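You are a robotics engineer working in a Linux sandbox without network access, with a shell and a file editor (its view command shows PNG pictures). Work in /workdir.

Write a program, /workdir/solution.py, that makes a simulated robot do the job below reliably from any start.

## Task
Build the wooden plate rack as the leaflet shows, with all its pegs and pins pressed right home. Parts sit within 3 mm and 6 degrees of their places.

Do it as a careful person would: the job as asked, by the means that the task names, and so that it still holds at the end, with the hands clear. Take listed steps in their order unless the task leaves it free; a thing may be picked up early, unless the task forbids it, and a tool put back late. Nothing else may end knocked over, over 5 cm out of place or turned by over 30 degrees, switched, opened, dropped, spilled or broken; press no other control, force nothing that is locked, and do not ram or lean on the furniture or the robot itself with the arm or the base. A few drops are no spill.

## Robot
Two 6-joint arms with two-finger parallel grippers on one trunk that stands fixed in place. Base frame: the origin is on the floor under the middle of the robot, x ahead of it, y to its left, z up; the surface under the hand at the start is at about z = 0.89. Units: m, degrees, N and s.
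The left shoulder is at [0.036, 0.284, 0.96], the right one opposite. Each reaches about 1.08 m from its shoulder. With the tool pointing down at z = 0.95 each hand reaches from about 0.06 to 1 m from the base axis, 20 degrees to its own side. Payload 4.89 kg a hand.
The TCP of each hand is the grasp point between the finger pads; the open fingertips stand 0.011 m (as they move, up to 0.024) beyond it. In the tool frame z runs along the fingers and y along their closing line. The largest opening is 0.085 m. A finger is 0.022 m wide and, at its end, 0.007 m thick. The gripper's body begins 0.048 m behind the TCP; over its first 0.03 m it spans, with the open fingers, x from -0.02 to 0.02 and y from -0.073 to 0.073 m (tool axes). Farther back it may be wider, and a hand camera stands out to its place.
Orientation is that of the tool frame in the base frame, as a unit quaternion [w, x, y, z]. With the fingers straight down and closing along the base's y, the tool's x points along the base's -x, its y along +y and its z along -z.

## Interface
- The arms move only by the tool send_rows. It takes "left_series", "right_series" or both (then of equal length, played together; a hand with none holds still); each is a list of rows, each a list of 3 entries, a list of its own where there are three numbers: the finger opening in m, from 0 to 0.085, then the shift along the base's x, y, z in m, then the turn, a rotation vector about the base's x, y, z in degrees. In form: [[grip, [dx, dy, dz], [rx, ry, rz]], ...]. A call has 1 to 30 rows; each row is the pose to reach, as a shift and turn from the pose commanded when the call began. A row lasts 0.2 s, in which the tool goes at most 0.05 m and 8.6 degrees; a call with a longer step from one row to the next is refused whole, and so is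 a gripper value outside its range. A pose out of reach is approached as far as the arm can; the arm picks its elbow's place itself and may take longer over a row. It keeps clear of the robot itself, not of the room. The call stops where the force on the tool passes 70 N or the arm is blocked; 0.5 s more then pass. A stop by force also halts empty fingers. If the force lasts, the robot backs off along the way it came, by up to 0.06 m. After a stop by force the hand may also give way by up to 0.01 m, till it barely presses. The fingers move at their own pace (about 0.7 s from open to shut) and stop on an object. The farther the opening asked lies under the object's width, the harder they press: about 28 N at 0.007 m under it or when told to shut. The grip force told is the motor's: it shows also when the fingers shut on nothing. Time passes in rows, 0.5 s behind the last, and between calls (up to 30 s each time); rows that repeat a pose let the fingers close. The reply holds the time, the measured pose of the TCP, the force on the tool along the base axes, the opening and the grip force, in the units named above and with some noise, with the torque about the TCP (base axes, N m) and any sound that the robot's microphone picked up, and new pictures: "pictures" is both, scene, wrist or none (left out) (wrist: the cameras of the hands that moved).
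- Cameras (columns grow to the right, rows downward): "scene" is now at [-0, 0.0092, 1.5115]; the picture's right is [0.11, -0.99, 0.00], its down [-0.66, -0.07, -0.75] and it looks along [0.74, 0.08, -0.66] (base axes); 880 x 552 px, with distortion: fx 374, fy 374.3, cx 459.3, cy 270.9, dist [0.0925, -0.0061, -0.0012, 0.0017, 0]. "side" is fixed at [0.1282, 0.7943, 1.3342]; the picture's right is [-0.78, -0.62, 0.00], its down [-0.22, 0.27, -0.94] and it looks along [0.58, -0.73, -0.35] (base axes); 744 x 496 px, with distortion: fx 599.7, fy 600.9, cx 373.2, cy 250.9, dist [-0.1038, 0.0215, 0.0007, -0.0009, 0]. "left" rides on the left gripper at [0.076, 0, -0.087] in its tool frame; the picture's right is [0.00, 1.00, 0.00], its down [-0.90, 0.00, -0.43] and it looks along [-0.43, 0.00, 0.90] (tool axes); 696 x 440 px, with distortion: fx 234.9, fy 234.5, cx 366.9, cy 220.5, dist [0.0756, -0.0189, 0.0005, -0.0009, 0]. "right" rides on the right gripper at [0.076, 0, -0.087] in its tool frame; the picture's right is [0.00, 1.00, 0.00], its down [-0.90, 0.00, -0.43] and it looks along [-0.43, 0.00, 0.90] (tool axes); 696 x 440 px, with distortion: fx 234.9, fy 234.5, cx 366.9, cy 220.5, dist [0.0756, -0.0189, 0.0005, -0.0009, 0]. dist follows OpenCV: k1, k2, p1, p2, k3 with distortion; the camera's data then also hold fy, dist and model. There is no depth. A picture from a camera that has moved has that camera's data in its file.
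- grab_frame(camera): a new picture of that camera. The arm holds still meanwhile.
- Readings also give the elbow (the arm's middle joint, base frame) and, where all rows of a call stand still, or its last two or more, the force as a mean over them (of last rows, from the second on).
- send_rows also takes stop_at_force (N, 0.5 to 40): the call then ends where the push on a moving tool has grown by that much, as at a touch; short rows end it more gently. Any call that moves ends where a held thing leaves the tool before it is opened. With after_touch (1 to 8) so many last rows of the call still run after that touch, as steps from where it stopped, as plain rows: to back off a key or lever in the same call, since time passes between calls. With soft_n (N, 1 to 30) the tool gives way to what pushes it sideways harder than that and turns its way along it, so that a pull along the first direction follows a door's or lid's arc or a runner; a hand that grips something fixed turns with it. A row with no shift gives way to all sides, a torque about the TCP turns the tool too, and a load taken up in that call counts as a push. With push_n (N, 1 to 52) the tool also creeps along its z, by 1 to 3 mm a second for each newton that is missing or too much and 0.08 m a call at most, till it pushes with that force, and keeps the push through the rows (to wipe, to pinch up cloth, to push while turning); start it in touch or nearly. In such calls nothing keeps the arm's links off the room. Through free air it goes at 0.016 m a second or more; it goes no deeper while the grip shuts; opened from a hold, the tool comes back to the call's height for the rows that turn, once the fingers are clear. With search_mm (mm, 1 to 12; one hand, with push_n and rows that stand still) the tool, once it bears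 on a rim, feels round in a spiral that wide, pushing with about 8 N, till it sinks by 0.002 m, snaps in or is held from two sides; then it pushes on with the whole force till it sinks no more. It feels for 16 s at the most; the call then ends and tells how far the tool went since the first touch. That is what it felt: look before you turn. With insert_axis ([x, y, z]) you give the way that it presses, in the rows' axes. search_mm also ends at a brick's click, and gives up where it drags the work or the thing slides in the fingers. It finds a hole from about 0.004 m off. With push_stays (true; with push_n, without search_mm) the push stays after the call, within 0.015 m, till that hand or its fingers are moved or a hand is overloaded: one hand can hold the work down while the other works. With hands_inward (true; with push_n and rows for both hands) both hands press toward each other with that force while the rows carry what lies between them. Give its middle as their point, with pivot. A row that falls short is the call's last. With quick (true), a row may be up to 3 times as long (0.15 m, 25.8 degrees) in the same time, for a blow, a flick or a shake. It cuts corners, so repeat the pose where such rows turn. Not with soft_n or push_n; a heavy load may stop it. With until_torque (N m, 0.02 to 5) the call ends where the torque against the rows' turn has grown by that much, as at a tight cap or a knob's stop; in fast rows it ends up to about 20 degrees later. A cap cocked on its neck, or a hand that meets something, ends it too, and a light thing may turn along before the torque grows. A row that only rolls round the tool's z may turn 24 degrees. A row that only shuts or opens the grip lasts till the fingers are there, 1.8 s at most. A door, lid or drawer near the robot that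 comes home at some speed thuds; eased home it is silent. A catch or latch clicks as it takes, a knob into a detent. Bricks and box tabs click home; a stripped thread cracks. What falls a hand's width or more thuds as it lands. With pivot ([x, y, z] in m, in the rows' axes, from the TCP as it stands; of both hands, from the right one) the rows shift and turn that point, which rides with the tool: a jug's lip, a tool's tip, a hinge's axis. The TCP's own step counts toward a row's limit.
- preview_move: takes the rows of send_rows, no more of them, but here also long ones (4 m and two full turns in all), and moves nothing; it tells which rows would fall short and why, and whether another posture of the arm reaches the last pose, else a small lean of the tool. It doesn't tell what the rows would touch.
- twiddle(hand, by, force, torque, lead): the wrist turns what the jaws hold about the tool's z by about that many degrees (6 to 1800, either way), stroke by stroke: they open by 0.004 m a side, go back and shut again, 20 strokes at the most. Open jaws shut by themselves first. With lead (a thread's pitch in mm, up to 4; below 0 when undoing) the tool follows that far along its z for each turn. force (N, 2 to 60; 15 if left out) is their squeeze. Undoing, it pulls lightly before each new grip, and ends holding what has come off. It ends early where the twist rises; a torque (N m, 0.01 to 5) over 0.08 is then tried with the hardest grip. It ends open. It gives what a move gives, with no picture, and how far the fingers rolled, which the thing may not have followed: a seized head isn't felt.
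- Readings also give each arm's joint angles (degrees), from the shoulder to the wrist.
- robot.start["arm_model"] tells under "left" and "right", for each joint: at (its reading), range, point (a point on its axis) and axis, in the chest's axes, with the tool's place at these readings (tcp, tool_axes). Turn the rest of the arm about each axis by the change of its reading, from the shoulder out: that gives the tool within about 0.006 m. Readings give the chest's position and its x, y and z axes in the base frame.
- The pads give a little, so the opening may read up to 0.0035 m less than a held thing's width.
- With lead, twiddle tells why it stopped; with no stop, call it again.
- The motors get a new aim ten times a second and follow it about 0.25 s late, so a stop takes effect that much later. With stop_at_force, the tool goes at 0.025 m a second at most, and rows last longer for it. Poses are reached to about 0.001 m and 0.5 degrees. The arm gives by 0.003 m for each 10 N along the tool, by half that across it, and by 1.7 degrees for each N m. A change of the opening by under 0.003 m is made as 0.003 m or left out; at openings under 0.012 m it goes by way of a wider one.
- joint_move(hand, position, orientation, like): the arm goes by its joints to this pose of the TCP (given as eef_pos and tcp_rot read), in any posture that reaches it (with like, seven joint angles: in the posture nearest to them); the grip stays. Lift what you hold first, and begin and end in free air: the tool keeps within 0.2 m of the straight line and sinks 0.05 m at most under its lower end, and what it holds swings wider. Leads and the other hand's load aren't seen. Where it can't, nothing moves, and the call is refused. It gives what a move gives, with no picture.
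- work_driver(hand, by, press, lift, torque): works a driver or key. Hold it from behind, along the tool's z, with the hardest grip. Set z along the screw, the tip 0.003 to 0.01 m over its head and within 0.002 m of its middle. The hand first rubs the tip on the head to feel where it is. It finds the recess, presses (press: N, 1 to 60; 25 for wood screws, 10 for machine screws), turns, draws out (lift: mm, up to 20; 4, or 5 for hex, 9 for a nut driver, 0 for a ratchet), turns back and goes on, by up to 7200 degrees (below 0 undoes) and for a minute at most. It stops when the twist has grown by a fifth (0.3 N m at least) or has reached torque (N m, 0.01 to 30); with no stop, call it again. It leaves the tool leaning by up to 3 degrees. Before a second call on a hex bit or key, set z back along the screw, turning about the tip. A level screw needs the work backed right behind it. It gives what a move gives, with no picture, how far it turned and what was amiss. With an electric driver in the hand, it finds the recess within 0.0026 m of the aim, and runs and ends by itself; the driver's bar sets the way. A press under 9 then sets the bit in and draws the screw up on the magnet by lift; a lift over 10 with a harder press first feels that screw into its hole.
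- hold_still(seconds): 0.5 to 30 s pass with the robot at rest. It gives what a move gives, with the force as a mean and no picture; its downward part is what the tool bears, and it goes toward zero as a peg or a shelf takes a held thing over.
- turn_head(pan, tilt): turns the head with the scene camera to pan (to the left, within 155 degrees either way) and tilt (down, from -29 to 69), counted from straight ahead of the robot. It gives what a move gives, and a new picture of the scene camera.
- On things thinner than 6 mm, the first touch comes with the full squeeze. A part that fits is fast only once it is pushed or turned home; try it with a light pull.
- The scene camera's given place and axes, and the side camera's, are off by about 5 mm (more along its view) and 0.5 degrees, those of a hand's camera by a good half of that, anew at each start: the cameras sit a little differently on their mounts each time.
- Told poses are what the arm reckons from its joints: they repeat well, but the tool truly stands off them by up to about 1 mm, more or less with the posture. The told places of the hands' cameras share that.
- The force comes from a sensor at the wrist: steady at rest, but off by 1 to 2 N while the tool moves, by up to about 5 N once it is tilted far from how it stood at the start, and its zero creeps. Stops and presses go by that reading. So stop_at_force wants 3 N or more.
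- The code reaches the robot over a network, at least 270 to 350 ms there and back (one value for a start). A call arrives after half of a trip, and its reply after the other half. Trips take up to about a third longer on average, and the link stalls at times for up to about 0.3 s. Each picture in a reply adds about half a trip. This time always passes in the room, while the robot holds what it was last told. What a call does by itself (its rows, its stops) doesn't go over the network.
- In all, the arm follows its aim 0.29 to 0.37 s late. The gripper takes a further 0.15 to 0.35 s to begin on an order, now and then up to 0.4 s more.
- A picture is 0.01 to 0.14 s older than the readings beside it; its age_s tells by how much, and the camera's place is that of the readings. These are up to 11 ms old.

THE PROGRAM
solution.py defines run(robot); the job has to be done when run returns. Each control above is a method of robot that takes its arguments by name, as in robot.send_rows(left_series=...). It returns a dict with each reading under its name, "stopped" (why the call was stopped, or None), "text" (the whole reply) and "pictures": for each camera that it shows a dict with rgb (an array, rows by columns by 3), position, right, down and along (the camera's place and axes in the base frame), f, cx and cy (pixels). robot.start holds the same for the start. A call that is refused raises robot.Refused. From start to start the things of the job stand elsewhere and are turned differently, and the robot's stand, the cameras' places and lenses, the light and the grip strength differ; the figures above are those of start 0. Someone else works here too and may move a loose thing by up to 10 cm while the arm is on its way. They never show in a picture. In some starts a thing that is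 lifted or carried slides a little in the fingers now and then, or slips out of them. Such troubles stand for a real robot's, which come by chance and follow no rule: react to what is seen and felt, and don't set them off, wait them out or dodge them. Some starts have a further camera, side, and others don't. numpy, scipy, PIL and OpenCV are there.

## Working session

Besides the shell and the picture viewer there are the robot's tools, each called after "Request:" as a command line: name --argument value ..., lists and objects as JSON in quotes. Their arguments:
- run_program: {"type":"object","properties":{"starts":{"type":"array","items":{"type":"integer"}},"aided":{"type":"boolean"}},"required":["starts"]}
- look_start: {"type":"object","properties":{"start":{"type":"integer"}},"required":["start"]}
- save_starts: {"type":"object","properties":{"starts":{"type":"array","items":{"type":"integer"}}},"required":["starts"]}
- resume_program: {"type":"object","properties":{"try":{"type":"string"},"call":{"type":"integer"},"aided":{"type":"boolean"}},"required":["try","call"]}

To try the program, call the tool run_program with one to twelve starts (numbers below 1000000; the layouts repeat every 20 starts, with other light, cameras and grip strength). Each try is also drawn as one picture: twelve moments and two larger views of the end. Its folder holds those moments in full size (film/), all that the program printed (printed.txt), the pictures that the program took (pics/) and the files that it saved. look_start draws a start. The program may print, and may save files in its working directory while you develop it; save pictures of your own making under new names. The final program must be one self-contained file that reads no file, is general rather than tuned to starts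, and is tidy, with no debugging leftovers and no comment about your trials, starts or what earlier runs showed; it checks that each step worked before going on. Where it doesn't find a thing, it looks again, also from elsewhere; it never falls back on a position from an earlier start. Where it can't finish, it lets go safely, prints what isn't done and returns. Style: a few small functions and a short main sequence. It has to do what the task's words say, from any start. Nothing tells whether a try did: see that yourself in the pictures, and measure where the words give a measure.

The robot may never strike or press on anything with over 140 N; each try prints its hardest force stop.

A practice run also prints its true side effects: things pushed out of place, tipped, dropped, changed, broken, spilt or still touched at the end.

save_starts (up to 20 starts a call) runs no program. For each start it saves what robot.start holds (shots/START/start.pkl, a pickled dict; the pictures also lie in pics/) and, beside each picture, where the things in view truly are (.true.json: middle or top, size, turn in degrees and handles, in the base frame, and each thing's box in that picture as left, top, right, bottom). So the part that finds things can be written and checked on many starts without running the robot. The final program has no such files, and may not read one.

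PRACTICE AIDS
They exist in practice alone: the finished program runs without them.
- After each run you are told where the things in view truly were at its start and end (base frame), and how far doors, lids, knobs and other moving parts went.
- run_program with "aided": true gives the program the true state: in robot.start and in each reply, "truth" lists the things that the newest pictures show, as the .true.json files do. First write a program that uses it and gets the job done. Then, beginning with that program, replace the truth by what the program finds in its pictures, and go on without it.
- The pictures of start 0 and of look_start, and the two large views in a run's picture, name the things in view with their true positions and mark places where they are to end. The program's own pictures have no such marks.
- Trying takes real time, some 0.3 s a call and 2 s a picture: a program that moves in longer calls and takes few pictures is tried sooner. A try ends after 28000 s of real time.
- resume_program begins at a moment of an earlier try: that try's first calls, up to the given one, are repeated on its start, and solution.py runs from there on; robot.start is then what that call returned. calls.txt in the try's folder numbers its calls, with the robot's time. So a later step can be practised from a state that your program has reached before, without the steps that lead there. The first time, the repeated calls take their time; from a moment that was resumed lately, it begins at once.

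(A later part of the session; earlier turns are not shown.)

```bash
cd /workdir; wc -l src/*.py; cat src/0_dev.py; cat src/a_vision.py
```

```text
    8 src/0_dev.py
  384 src/a_vision.py
  180 src/b_hand.py
  383 src/c_job.py
   47 src/x_drop.py
   60 src/x_exp.py
 1062 total
import pickle as _pk  #DEV
_REC = []  #DEV
TAG = ['']  #DEV
def log(*a): print(*a, file=open('log.txt', 'a'), flush=True)  #DEV
def mm(v): return (np.asarray(v) * 1e3).round(1).tolist()  #DEV
def record(hand, view, reply):  #DEV
    _REC.append(dict(tag=TAG[0], side=hand.side, at=hand.at, axes=hand.axes, opening=hand.opening, mount=hand.mount, position=view.picture['position'], t=hand.time, truth=reply.get('truth')))  #DEV
    _pk.dump(_REC, open('rec.pkl', 'wb'))  #DEV
"""Builds the wooden plate rack in the leaflet's order: long pegs, short pegs, hoops, pot, pins.

Things are found by fitting their known outlines to the edges in the pictures. Each part is gripped
at its top, its lower end is gauged by touch and sight, and it is pushed into its hole and checked.
Lengths are in m, angles in radians; a pose is (x, y, turn) in the base frame.
"""
from collections import namedtuple
from contextlib import suppress
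from itertools import product

import cv2
import numpy as np
from scipy.ndimage import maximum_filter
from scipy.optimize import least_squares
from scipy.spatial.distance import cdist
from scipy.spatial.transform import Rotation

UP = np.array([0.0, 0.0, 1.0])
TABLE = 0.890
TRAY_FLOOR, BLOCK_TOP, BOARD_TOP = TABLE + 0.004, TABLE + 0.018, TABLE + 0.025
DEPTH = 0.016                                  # of every hole in the board
CLEAR = BOARD_TOP - DEPTH + 0.115 + 0.018      # just above the tallest part
CAMERA_PLACE = np.array([0.076, 0.0, -0.087])  # of a hand's camera, in tool axes
MEETING = np.array([0.5, 0.0, 1.1])            # where one hand passes a part to the other
RANDOM, GUESSES = np.random.default_rng(0), 15000
PARK = {"left": (0.40, 0.50, 1.2), "right": (0.38, -0.42, 1.2)}


class Trouble(Exception):
    """A step did not work out."""


# ---------------------------------------------------------------- outlines
# A shape has one row for each bit of edge: place, direction, radius.
# A radius above zero marks the axis of a round rod, whose two outlines depend on the viewer.

def spin(angle):
    c, s = np.cos(angle), np.sin(angle)
    return np.array([[c, -s, 0], [s, c, 0], [0, 0, 1]])


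def unit(v):
    return v / np.maximum(np.linalg.norm(v, axis=-1, keepdims=True), 1e-9)


def placed(pose, points):
    """Points of a thing that stands at the pose, in the base frame."""
    return np.asarray(points, float) @ spin(pose[2]).T + [pose[0], pose[1], 0]


def on(pose, spot):
    """The pose of a spot on a thing that stands at the pose."""
    return placed(pose, [*spot, 0]) + [0, 0, pose[2]]


def apart(a, b):
    """How far two poses differ, counting a turn by what it does 0.15 m out."""
    return np.linalg.norm(a[:2] - b[:2]) + 0.15 * abs(a[2] - b[2])


def bar(a, b, radius=0.0, spacing=0.004):
    a, b = np.array(a, float), np.array(b, float)
    n = max(2, round(np.linalg.norm(b - a) / spacing))
    along = (np.arange(n)[:, None] + 0.5) / n
    return np.c_[a + along * (b - a), np.tile(unit(b - a), (n, 1)), np.full(n, radius)]


def ring(x, y, z, radius, n=16):
    c, s = np.cos(np.arange(n) * 2 * np.pi / n), np.sin(np.arange(n) * 2 * np.pi / n)
    return np.c_[x + radius * c, y + radius * s, np.full(n, z), -s, c, np.zeros((n, 2))]


def rectangle(length, width, z, spacing=0.012):
    corners = [(a * length / 2, b * width / 2, z) for a, b in ((1, 1), (-1, 1), (-1, -1), (1, -1))]
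    return np.vstack([bar(corners[i - 1], corners[i], 0, spacing) for i in range(4)])


def slab(length, width, z):
    return np.vstack([bar((-length / 2, y, z), (length / 2, y, z), 0, 0.008)
                      for y in np.linspace(-width / 2, width / 2, round(width / 0.008))] + [rectangle(length, width, z, 0.008)])


def shifted(shape, x, y, z=0.0):
    return shape + [x, y, z, 0, 0, 0, 0]


def peg_shape(length, cap=0.0):
    parts = [bar((0, 0, 0.024), (0, 0, length - cap - 0.003), 0.006), ring(0, 0, length, 0.0055, 8)]
    if cap:
        parts.append(bar((0, 0, length - cap + 0.004), (0, 0, length - 0.005), 0.009, 0.003))
    return np.vstack(parts)


def hoop_shape():
    legs = [bar((0, y, 0.026), (0, y, 0.092), 0.004) for y in (-0.045, 0.045)]
    return np.vstack(legs + [bar((0, -0.026, 0.111), (0, 0.026, 0.111), 0.004)])


def pot_shape():
    return np.vstack([bar((0, 0, 0.021), (0, 0, 0.09), 0.028), ring(0, 0, 0.095, 0.0265, 40)])


# ---------------------------------------------------------------- the kit
# width: across the fingers; bite: how far below its top it is gripped; sway: how far its lower end can
# swing toward a finger; radius: of that end; leg: how far that end is off the middle;
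# press: the force that drives it home, 0 for a loose fit.
Kind = namedtuple("Kind", "name shape height width bite sway radius leg press")
LONG_PEG = Kind("long peg", peg_shape(0.115), 0.115, 0.012, 0.014, 0.0006, 0.006, 0, 32)
SHORT_PEG = Kind("short peg", peg_shape(0.07), 0.07, 0.012, 0.014, 0.0006, 0.006, 0, 32)
HOOP = Kind("hoop", hoop_shape(), 0.1145, 0.008, 0.004, 0.006, 0.004, 0.045, 0)
POT = Kind("spoon pot", pot_shape(), 0.095, 0.055, 0.02, 0.0006, 0.028, 0, 0)
PIN = Kind("green-tipped pin", peg_shape(0.104, 0.022), 0.104, 0.018, 0.016, 0.003, 0.006, 0, 32)

# side: the hand that fits the part; tray: the one that holds it; spot: on that tray; seat: on the board.
Part = namedtuple("Part", "kind side tray spot seat")
GRID = [(x, y) for x in (-0.0385, 0.0385) for y in (0.066, 0, -0.066)]
ROWS = [(u, v) for u in (-0.125, -0.087, -0.049, -0.011, 0.027) for v in (-0.045, 0.045)]
HOOP_ROWS = (0.064, -0.162)
RECESS = (0.129, 0.034)
HOOP_SPOT = {"left": (0.114, 0), "right": (0.114, 0.0047)}
TRAY = {"left": (0.036, 0, 0.219, 0.204), "right": (0.036, -0.03, 0.219, 0.264)}  # middle and size


def leaflet(hoop_rows=HOOP_ROWS):
    """All parts in the order of the leaflet; the left hoop goes into the first of the hoop rows."""
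    steps = ([(LONG_PEG, "left", spot, seat) for spot, seat in zip(GRID, ROWS)]
             + [(SHORT_PEG, "right", spot, seat) for spot, seat in zip(GRID, ROWS[6:])]
             + [(HOOP, side, spot, (u, 0)) for (side, spot), u in zip(HOOP_SPOT.items(), hoop_rows)]
             + [(POT, "right", (0.1015, -0.13), RECESS)]
             + [(PIN, "right", spot, (u, -0.052)) for spot, u in zip(GRID[4:], (0.103, 0.153))])
    return [Part(kind, side, side, spot, seat) for kind, side, spot, seat in steps]


def grip_yaw(kind, pose):
    """The hand's yaw for a part of this kind on a tray or board at the pose."""
    return pose[2] + np.pi / 2 * (kind is HOOP)


def bare_place(part):
    """A place on the board near the part's seat where it can be set down and seen."""
    u, v = part.seat
    if part.kind is POT or part.kind is PIN:
        return 0.135, -0.033
    return (u + 0.018, v) if part.kind is HOOP else (u, v - 0.02 * np.sign(v))


def holes(parts):
    """Place and radius of the holes in the board that take these parts."""
    return [(p.seat[0], p.seat[1] + v, p.kind.radius + 0.0005 * (p.kind is POT))
            for p in parts for v in {-p.kind.leg, p.kind.leg}]


def holes_shape(parts):
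    return np.vstack([ring(u, v, BOARD_TOP, r, 16 if r < 0.01 else 30) for u, v, r in holes(parts)])


def board_shape(empty, fitted=()):
    """The board with the holes of the parts still to come, and with those that stand in it."""
    return np.vstack([rectangle(0.36, 0.16, BOARD_TOP), holes_shape(empty)]
                     + [shifted(p.kind.shape[::2], *p.seat, BOARD_TOP - DEPTH) for p in fitted])


def tray_shape(side, parts):
    """A tray with its two blocks and with those of the parts that stand in them."""
    x, y, length, width = TRAY[side]
    standing = {p.spot: p.kind for p in parts if p.tray == side and p.kind is not POT}
    return np.vstack([shifted(rectangle(length, width, TABLE + 0.012, 0.03), x, y),
                      shifted(rectangle(0.125, 0.19, BLOCK_TOP), 0.0012, 0),
                      shifted(rectangle(0.028, 0.1205, BOARD_TOP, 0.008), *HOOP_SPOT[side])]
                     + [shifted(kind.shape[::2], *spot, TRAY_FLOOR) for spot, kind in standing.items()]
                     + [ring(*spot, BLOCK_TOP, 0.0063) for spot in GRID if spot not in standing])


def whole_shape(kind):
    """A part that is out of its hole, about its middle."""
    legs, r = {-kind.leg, kind.leg}, kind.radius
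    feet = [bar((0, y, 0.001), (0, y, 0.024), r) for y in legs] + [ring(0, y, 0, r - 0.0005, 40 if r > 0.01 else 8) for y in legs]
    slots = [bar((x, y, 0.0285), (x, y, 0.074), 0.002, 0.007) for x, y in ring(0, 0, 0, r, 12)[:, :2] if kind is POT]
    return shifted(np.vstack([kind.shape, *feet, *slots]), 0, 0, -kind.height / 2)


def foot_shape(kind, z):
    """The lower end of a held part as its hand's camera sees it, looking along x.

    The pot's second arc is where its slots end. The crosswise bits past the end count against a fit
    where the sides run on.
    """
    x, r = -kind.leg, kind.radius
    arc = np.vstack([ring(x, 0, z + height, r, 80) for height in [0.001] + [0.0285] * (kind is POT)])
    beyond = [bar((x, y - 0.0003, z - d), (x, y + 0.0003, z - d)) for y in (-r, r) for d in (0.008, 0.011, 0.014)]
    return np.vstack([bar((x, 0, z + 0.002), (x, 0, z + 0.025), r, 0.002), arc[arc[:, 0] < x - 0.3 * r], *beyond])


# ---------------------------------------------------------------- seeing

class View:
    """One picture, with the geometry of its camera and maps of its edges."""

    def __init__(self, picture, mount=np.zeros(6), hidden=()):
        self.picture, self.hidden, self.maps = picture, hidden, {}
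        self.remount(mount)

    def remount(self, mount):
        """Corrects the told camera by a shift and a turn in its own axes."""
        axes = np.array([self.picture[k] for k in ("right", "down", "along")], float)
        self.eye = self.picture["position"] + mount[:3] @ axes
        self.axes = Rotation.from_rotvec(mount[3:6]).as_matrix() @ axes

    def pixels(self, points):
        p = self.picture
        k1, k2, p1, p2, k3 = (float(k) for k in p["dist"])
        q = (points - self.eye.astype(points.dtype)) @ self.axes.T.astype(points.dtype)
        depth = np.maximum(q[..., 2], 0.01)
        x, y = q[..., 0] / depth, q[..., 1] / depth
        r2 = np.minimum(x * x + y * y, 4.0)
        radial = 1 + r2 * (k1 + r2 * (k2 + r2 * k3))
        u = x * radial + 2 * p1 * x * y + p2 * (r2 + 2 * x * x)
        v = y * radial + 2 * p2 * x * y + p1 * (r2 + 2 * y * y)
        return u * float(p["f"]) + float(p["cx"]), v * float(p["fy"]) + float(p["cy"])

    def sharp_edges(self):
        """Edge strength times the cosine and sine of twice the edge's angle, at double resolution."""
        rgb = cv2.resize(self.picture["rgb"].astype(np.float32), None, fx=2, fy=2, interpolation=cv2.INTER_CUBIC)
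        level = cv2.blur(rgb.mean(axis=2), (25, 25)) + 25
        mix = np.float32([[0.33, 0.33, 0.33], [1.0, 0, -1.0], [-0.5, 1.0, -0.5]])
        colour = cv2.GaussianBlur(rgb @ mix.T, (0, 0), 1.2)
        gx, gy = (cv2.Sobel(colour, cv2.CV_32F, *d, scale=0.25) / level[..., None] for d in ((1, 0), (0, 1)))
        xx, yy, xy = (gx * gx).sum(2), (gy * gy).sum(2), (gx * gy).sum(2)
        size = np.sqrt(xx + yy) + 1e-6
        gain = 1 / size / (size + 0.15)
        for corners in self.hidden:
            cv2.fillConvexPoly(gain, cv2.convexHull(np.int32(2 * np.column_stack(self.pixels(corners)))), 0)
        return np.dstack([(yy - xx) * gain, -2 * xy * gain])

    def edges(self, blur):
        if blur not in self.maps:
            self.maps[blur] = cv2.GaussianBlur(self.edges(0), (0, 0), 2 * blur) if blur else self.sharp_edges()
        return self.maps[blur]

    def keep_changes(self, before):
        """Drops the edges that an earlier picture from the same place has too."""
        now, then = self.sharp_edges(), View(before).sharp_edges()
        shared = np.clip((now * then).sum(2) / ((now * now).sum(2) + 1e-6), 0, 1)
        gap = abs(cv2.GaussianBlur(self.picture["rgb"].astype(np.float32) - before["rgb"], (0, 0), 1)).max(2)
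        changed = cv2.resize(cv2.dilate(np.clip(gap / 8 - 0.7, 0, 1), None), None, fx=2, fy=2)
        self.maps = {0: now * (changed * (1 - shared))[..., None]}

    def blur(self, step, place):
        """The blur, in pixels, that suits a search in these steps near the place."""
        return round(step * self.picture["f"] / np.linalg.norm(self.eye - place)) / 2

    def outline(self, shape, origin, axes):
        """The edges of a shape, at one pose or at many, as seen from here: points and directions in the base frame."""
        points, ways = (shape[:, i:i + 3] @ np.swapaxes(axes, -1, -2) for i in (0, 3))
        points, rods = points + origin[..., None, :], shape[:, 6] > 0
        side = unit(np.cross(ways, points - self.eye)) * shape[:, 6:]
        return np.concatenate([points + side, (points - side)[..., rods, :]], -2), np.concatenate([ways, ways[..., rods, :]], -2)

    def support(self, points, ways, blur):
        """From -1 to 1: how well the picture shows an edge running this way at each point."""
        points, ways = points.astype(np.float32), ways.astype(np.float32)
        u, v = self.pixels(points)
        du, dv = np.subtract(self.pixels(points + 0.001 * ways), (u, v))
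        found = cv2.remap(self.edges(blur), 2 * u + 0.5, 2 * v + 0.5, cv2.INTER_LINEAR)
        return (found[..., 0] * (du * du - dv * dv) + found[..., 1] * 2 * du * dv) / (du * du + dv * dv + 1e-9)


def peaks(views, shape, pose, reach, turn, step, count=1):
    """The best (pose, score) pairs on a grid round the pose, along its own axes, and the grid's step in turn."""
    xs, ys = (np.arange(-np.ceil(r / step), np.ceil(r / step) + 1) * step for r in np.broadcast_to(reach, 2))
    notch = step / np.linalg.norm(shape[:, :2], axis=1).mean() if turn else 1
    turns = np.arange(-np.ceil(turn / notch), np.ceil(turn / notch) + 1) * notch
    grid = np.stack(np.meshgrid(xs, ys, [0], indexing="ij"), -1)[:, :, 0] @ spin(pose[2]).T
    shifts = grid.reshape(-1, 1, 3)
    table = np.zeros((len(turns), len(shifts)))
    for view in views:
        blur = view.blur(step, placed(pose, shape[:, :3].mean(0)))
        for i, angle in enumerate(turns):
            points, ways = view.outline(shape, pose * [1, 1, 0], spin(pose[2] + angle))
            for j in range(0, len(shifts), 2000):
                table[i, j:j + 2000] += view.support(points + shifts[j:j + 2000], ways, blur).mean(1)
    table = table.reshape(len(turns), len(xs), len(ys)) / len(views)
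    tops = np.argwhere(table == maximum_filter(table, 5))
    tops = tops[np.argsort(-table[tuple(tops.T)])[:count]]
    return [(pose + grid[j, k] + [0, 0, turns[i]], table[i, j, k]) for i, j, k in tops], notch * (turn > 0)


def refine(views, shape, pose, reach, turn, step, finest=0.0001):
    """The pose near this one where the shape fits the pictures best, from coarse to fine, and its score."""
    while True:
        ((pose, score),), turn = peaks(views, shape, np.array(pose, float), reach, turn, step)
        if step <= finest:
            return pose, score
        reach, step = step, step / 2


def search(views, shape, pose, reach, turn, step=0.006, count=8):
    """Like refine, over a wide area: follows up several candidates and the pose itself."""
    found, notch = peaks(views, shape[::2], np.array(pose, float), reach, turn, step, count)
    fits = [refine(views, shape, p, step, notch, step / 2, 0.0005) for p, _ in found + [(pose, 0)]]
    return max(fits, key=lambda fit: fit[1])


def busy_places(view):
    """Random places just above the table, mostly where the picture has edges."""
    grid = np.vstack(np.mgrid[0.25:0.9:0.004, -0.58:0.58:0.004, TABLE + 0.01:TABLE + 0.07:0.025].T)
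    u, v = view.pixels(grid.astype(np.float32))
    busy = cv2.remap(cv2.blur(np.linalg.norm(view.edges(0), axis=2), (31, 31)), 2 * u, 2 * v, cv2.INTER_NEAREST)
    weights = busy.ravel().astype(float).clip(1e-6)
    return RANDOM.choice(grid.reshape(-1, 3), GUESSES, p=weights / weights.sum())


def places_near(place):
    return place + RANDOM.uniform(-0.016, 0.016, (GUESSES, 3))


def loose_fit(view, shape, middles, axes, step):
    """How well the picture shows the shape at each of many poses; an edge counts by the length that is seen of it."""
    points, ways = view.outline(shape, middles, axes)
    along = (ways @ unit(middles - view.eye)[..., None])[..., 0]
    return (view.support(points, ways, view.blur(step, middles.mean(0))) * np.sqrt(1.001 - along ** 2)).mean(1)


def locate(views, changes, shape, middles, taken):
    """The middle, axes and score of a part that lies or stands anyhow: random poses are bred from coarse to fine.

    A pose counts only where the view of the changes, if there is one, bears it out, and off the places that are taken.
    """
    def rate(step):
        axes = turns.as_matrix()
        middles[:, :2] = np.clip(middles[:, :2], *bounds)
        low = (shape[:, :3] @ axes[:, 2].T - shape[:, 6:] * np.sqrt(1.001 - (shape[:, 3:6] @ axes[:, 2].T) ** 2)).min(0)
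        middles[:, 2] = np.clip(middles[:, 2], TABLE - 0.002 - low, BOARD_TOP + 0.01 - low)
        scores = np.mean([loose_fit(view, shape, middles, axes, step) for view in views], axis=0)
        if changes:
            scores *= np.clip(loose_fit(changes, shape, middles, axes, 0.007) / 0.12, 0.1, 1)
        return scores * (cdist(middles, taken).min(axis=1) > 0.015)

    bounds, lying = np.percentile(middles[:, :2], (0, 100), axis=0), np.arange(len(middles)) % 6 > 0
    angles = RANDOM.normal(0, [10, 0.2, 0.2], (len(middles), 3)) + np.outer(lying, [0, np.pi / 2, 0])
    middles, turns = middles.copy(), Rotation.from_euler("ZYZ", angles)
    scores = rate(0.007)
    for step, lines in zip(np.geomspace(0.007, 0.0006, 26), np.geomspace(200, 3, 26).astype(int)):
        brood = 2400 // lines
        parents, rank = np.repeat(np.argsort(-scores)[:lines], brood), np.tile(np.arange(brood), lines)[:, None]
        size = step * RANDOM.lognormal(-0.3, 0.8, rank.shape) * (rank > 0)
        shift, turn = size * RANDOM.normal(size=(2, len(rank), 3)) * (RANDOM.random((2, len(rank), 1)) < 0.7)
        flip = Rotation.from_rotvec((rank % 8 == 7) * [np.pi, 0, 0])
        middles, turns = middles[parents] + shift, Rotation.from_rotvec(turn / 0.05) * turns[parents] * flip
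        scores = rate(step)
        best = scores.reshape(lines, brood).argmax(axis=1) + brood * np.arange(lines)
        middles, turns, scores = middles[best], turns[best], scores[best]
    best = scores.argmax()
    return middles[best], turns[best].as_matrix(), scores[best]


def hole_sightings(view, board):
    """Rows of a hole's place on the board and the pixel where the picture shows its middle."""
    board, _ = refine([view], board_shape(leaflet()), board, 0.016, 0.06, 0.004, 0.001)
    found = []
    for u, v, radius in holes(leaflet()):
        pose, score = refine([view], ring(0, 0, BOARD_TOP, radius, 24), placed(board, [u, v, 0]), 0.006, 0, 0.002)
        if score > 0.35 and radius < 0.01:
            found.append([u, v, BOARD_TOP, *view.pixels(pose + BOARD_TOP * UP)])
    return np.reshape(found, (-1, 5))


def fit_mount(views, board):
    """How a hand's camera truly sits on its mount, the board's pose, and the error left in pixels."""
    def errors(x):
        for view in views:
            view.remount(x[:6])
        gaps = [np.column_stack(v.pixels(placed(x[6:], s[:, :3]))) - s[:, 3:] for v, s in zip(views, seen)]
        return np.r_[np.vstack(gaps).ravel(), x[:3] * 50, x[3:6] * 30]

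    x = np.r_[np.zeros(6), board]
    for _ in range(2):
        seen = [hole_sightings(view, x[6:]) for view in views]
        if min(len(s) for s in seen) < 6:
            return x[:6], x[6:], np.inf
        x = least_squares(errors, x, loss="soft_l1", f_scale=0.3, x_scale=0.001).x
        left = errors(x)[:-6]
    log('calib', [len(s) for s in seen], mm(x[:3]), np.degrees(x[3:6]).round(2), mm(x[6:8]), np.degrees(x[8]).round(2), np.percentile(abs(left), [50, 90]).round(2))  #DEV
    return x[:6], x[6:], np.percentile(abs(left), 90)
```

```bash
cd /workdir; cat src/b_hand.py
```

```text
# ---------------------------------------------------------------- moving

# Styles of grip, each with its cost: the part can be fitted at once, must be passed on, or must be laid elsewhere.
AT_TOP, ACROSS_FOOT, ACROSS = 0.0, 0.5, 1.2


def pointing_down(yaw, tilt=(0, 0, 0)):
    """Tool axes with the fingers down and the camera on the near side at yaw 0, then tilted in the base frame."""
    return (Rotation.from_rotvec(tilt) * Rotation.from_euler("ZY", [yaw, np.pi])).as_matrix()


def bearing(axes):
    """The yaw and tilt that give these tool axes."""
    tilt = unit(np.cross(axes[:, 2], UP)) * np.arccos(np.clip(-axes[2, 2], -1, 1))
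    level = Rotation.from_rotvec(-tilt).as_matrix() @ axes
    return {"yaw": np.arctan2(-level[0, 1], level[1, 1]), "tilt": tilt}


def facing(yaw, near=0.0):
    """Of a yaw and its opposite, the one closer to near."""
    return yaw + np.pi * round((near - yaw) / np.pi)


def fingertip(opening):
    """How far the fingertips stand beyond the TCP."""
    return 0.0232 - 0.0122 * (opening / 0.085) ** 2.4


def gripper_hulls(opening):
    """Convex pieces that cover the gripper, in tool axes."""
    pad, tip = opening / 2 - 0.0005, fingertip(opening) + 0.002
    finger = [(0.012, pad, tip), (0.012, pad + 0.009, tip), (0.012, pad, tip - 0.04), (0.014, pad + 0.016, tip - 0.03)]
    links = [(0.018, pad + 0.002, tip - 0.045), (0.014, pad + 0.03, tip - 0.045), (0.021, 0.006, -0.075), (0.021, 0.075, -0.075)]
    palm = [(x, y, z) for y in (-0.035, 0.035) for x, z in ((-0.02, -0.06), (0.021, -0.06), (0.038, -0.078), (0, -0.08))]
    sides = [[(a * x, b * y, z) for x, y, z in piece for a in (-1, 1)] for piece in (finger, links) for b in (-1, 1)]
    return np.array(sides + [palm])


def clearance(place, axes, opening, obstacles):
    """The least gap between the gripper, on its way along its z to this pose, and rows of a place and a radius."""
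    x, y, z = ((obstacles[:, :3] - place) @ axes).T
    pad, tip = opening / 2, fingertip(opening)
    boxes = [(0, 0.014, pad + 0.011, tip), (0, 0.022, pad + 0.033, tip - 0.035), (0, 0.023, 0.073, -0.04),
             (0, 0.043, 0.043, -0.075), (0.07, 0.03, 0.02, -0.08)]  # middle in x, half sizes in x and y, front
    return min((np.max([abs(x - middle) - wide, abs(y) - long, z - front], axis=0) - obstacles[:, 3]).min()
               for middle, wide, long, front in boxes)


def grips(kind, middle, axes):
    """Ways to grip a loose part, as (place, tool axes, style)."""
    heights = np.arange(0.01, kind.height - (0.025 if kind is HOOP else 0.006), 0.007)
    for way, roll in product((1, -1), np.arange(0, 2 * np.pi, np.pi if kind is HOOP else np.pi / 12)):
        x, y, z = (axes @ np.diag([1, way, way]) @ spin(roll)).T
        right_way = way > 0 or kind is LONG_PEG or kind is SHORT_PEG
        if right_way:
            yield middle + (kind.height / 2 - kind.bite) * z, np.column_stack([y, x, -z]), AT_TOP
        for along, leg in product(way * (heights - kind.height / 2), {-kind.leg, kind.leg}):
            place = middle + along * z + leg * y + (0.002 - fingertip(kind.width)) * x
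            leaves_top_free = right_way and along < kind.height / 2 - kind.bite - 0.038
            yield place, np.column_stack([-z, y, x]), ACROSS_FOOT if leaves_top_free else ACROSS


class Hand:
    def __init__(self, robot, side):
        self.robot, self.side, self.grip = robot, side, 0.085
        self.mount, self.slack = np.zeros(6), np.zeros(3)
        self.shoulder = np.add(robot.start["arm_model"][side]["point"][0], robot.start["chest position"])
        self.note(robot.start)

    def note(self, reply):
        self.stopped, self.opening = reply["stopped"], reply[self.side + "_gripper_width"]
        self.at, self.force = reply[self.side + "_eef_pos"] + self.slack, reply[self.side + "_ft_force"]
        self.axes = Rotation.from_quat(np.roll(reply[self.side + "_tcp_rot"], -1)).as_matrix()
        self.yaw = np.arctan2(-self.axes[0, 1], self.axes[1, 1])
        self.time = reply['time_s']  #DEV
        if (self.stopped and 'as was asked' not in self.stopped and 'it sank' not in self.stopped) or 'heard' in reply['text']: log('   note', self.side, (self.stopped or '')[:160] * ('as was asked' not in (self.stopped or '')), [l for l in reply['text'].split('\n') if l.startswith(('heard', 'the '))], mm(self.at), self.opening, reply['time_s'])  #DEV

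    def look(self):
        """A view from the hand's camera. The camera is rigid on the gripper, so its place also fixes the tool's."""
        reply = self.robot.grab_frame(camera=self.side)
        picture = reply["pictures"][self.side]
        error = (picture["position"] - self.axes @ CAMERA_PLACE - self.at) * [1, 1, 0]
        self.at, self.slack = self.at + error, self.slack + error
        view = View(picture, self.mount, gripper_hulls(self.opening) @ self.axes.T + self.at)
        record(self, view, reply)  #DEV
        return view

    def holds(self, kind):
        return self.grip == 0 and abs(self.opening - kind.width) < 0.004

    def room(self, place):
        """How much farther out than this place the hand could go, pointing down."""
        rise = place[2] + 0.242 - self.shoulder[2]
        return np.hypot(np.sqrt(0.817 ** 2 - rise ** 2) + 0.1, 0.138) - np.linalg.norm((place - self.shoulder)[:2])

    def within_reach(self, place):
        place = np.array(place, float)
        return place + min(0, self.room(place) - 0.012) * unit((place - self.shoulder) * [1, 1, 0])

    def reaches(self, place, axes):
        turn = Rotation.from_matrix(axes @ self.axes.T).as_rotvec(degrees=True)
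        row = [self.grip, (place - self.at).tolist(), turn.tolist()]
        return "fall short" not in self.robot.preview_move(**{self.side + "_series": [row]})["text"]

    def send(self, rows, **options):
        """Plays rows of (shift, turn) from the present pose, in as many calls as they need."""
        for i in range(0, len(rows), 30):
            shift, turn = rows[i - 1] if i else (0, np.eye(3))
            series = [[self.grip, (s - shift).tolist(), Rotation.from_matrix(t @ turn.T).as_rotvec(degrees=True).tolist()]
                      for s, t in rows[i:i + 30]]
            self.note(self.robot.send_rows(**{self.side + "_series": series}, **options))
            if self.stopped:
                return

    def move(self, *places, yaw=None, tilt=(0, 0, 0), grip=None, step=0.04, rest=1, **options):
        """Goes through the places in straight lines; with a yaw, it turns on the longest level leg."""
        self.grip = self.grip if grip is None else grip
        path = np.array([self.at, *(places or [self.at])], float) - self.at
        legs = np.diff(path, axis=0)
        level = np.argmax(np.linalg.norm(legs[:, :2], axis=1) + 0.001 * path[1:, 2])
        turn, lean = 0, np.zeros(3)
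        if yaw is not None:
            turn = yaw - self.yaw
            lean = Rotation.from_matrix(spin(-turn) @ pointing_down(yaw, tilt) @ self.axes.T).as_rotvec()
        rows = []
        for i, leg in enumerate(legs):
            n = np.ceil(max(0.1, np.linalg.norm(leg) / step, (i == level) * (abs(turn) + np.linalg.norm(lean)) / 0.14))
            for share in np.arange(1, n + 1) / n:
                done = np.clip(i + share - level, 0, 1)
                rows.append((path[i] + share * leg, spin(done * turn) @ Rotation.from_rotvec(done * lean).as_matrix()))
        self.send(rows + rows[-1:] * rest, **options)
        if self.stopped and "left the tool" in self.stopped:
            self.move(*places[-2:], yaw=yaw, tilt=tilt, step=step, rest=rest, **options)
        elif self.stopped and not options:
            raise Trouble(f"the {self.side} arm was stopped: {self.stopped}")

    def travel(self, place, height=1.07, **options):
        """Up to the height, across, and down to the place or as near as it reaches."""
        height = max(height, place[2])
        corners = [[*self.at[:2], max(height, self.at[2])], [*place[:2], height], place]
        self.move(*map(self.within_reach, corners), **options)

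    def feel(self, place, force, step=0.003):
        """Goes slowly toward the place; tells whether it met that force on the way."""
        self.move(place, step=step, stop_at_force=force)
        return bool(self.stopped)

    def approach(self, place, axes, grip=None):
        """Feels its way down to just behind the place, then along the fingers; gives the distance that is left."""
        behind = place - 0.05 * axes[:, 2]
        self.travel([*behind[:2], max(behind[2], 1.09)], grip=grip, **bearing(axes))
        if not self.feel(behind, 6, 0.005):
            self.feel(place, 5)
        return np.linalg.norm(place - self.at)

    def take_up(self, kind, place, axes, style):
        """Grips a loose part and lifts it clear; gives the place where the fingers shut, or None."""
        width, extra = (kind.width, 0) if style == AT_TOP else (kind.width / 2 + kind.radius, 0.01)
        left = self.approach(place + extra * axes[:, 2], axes, kind.width + 0.016)
        if left < extra + 0.007:
            self.move(self.at - 0.0015 * bool(self.stopped) * axes[:, 2])
            self.move(grip=0.0)
        log('  took', mm(left), self.opening, self.force)  #DEV
        low, gripped = self.at, kind._replace(width=width)
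        if self.holds(gripped):
            snagged = self.feel(low - 0.02 * axes[:, 2], 7) or self.feel([*self.at[:2], 1.1], 7, 0.005)
            if self.holds(gripped) and not snagged:
                return low
            log('  snagged', self.stopped, self.opening, mm(self.at - low))  #DEV
            self.feel(low, 4)
        self.release()
        self.feel(self.at - 0.04 * axes[:, 2], 7)
        return None

    def release(self):
        """Takes back the give of the arm after a push, and opens the fingers a little."""
        self.move(self.at + self.force[2] / 2100 * UP)
        self.move(grip=min(0.085, self.opening + 0.016))
```

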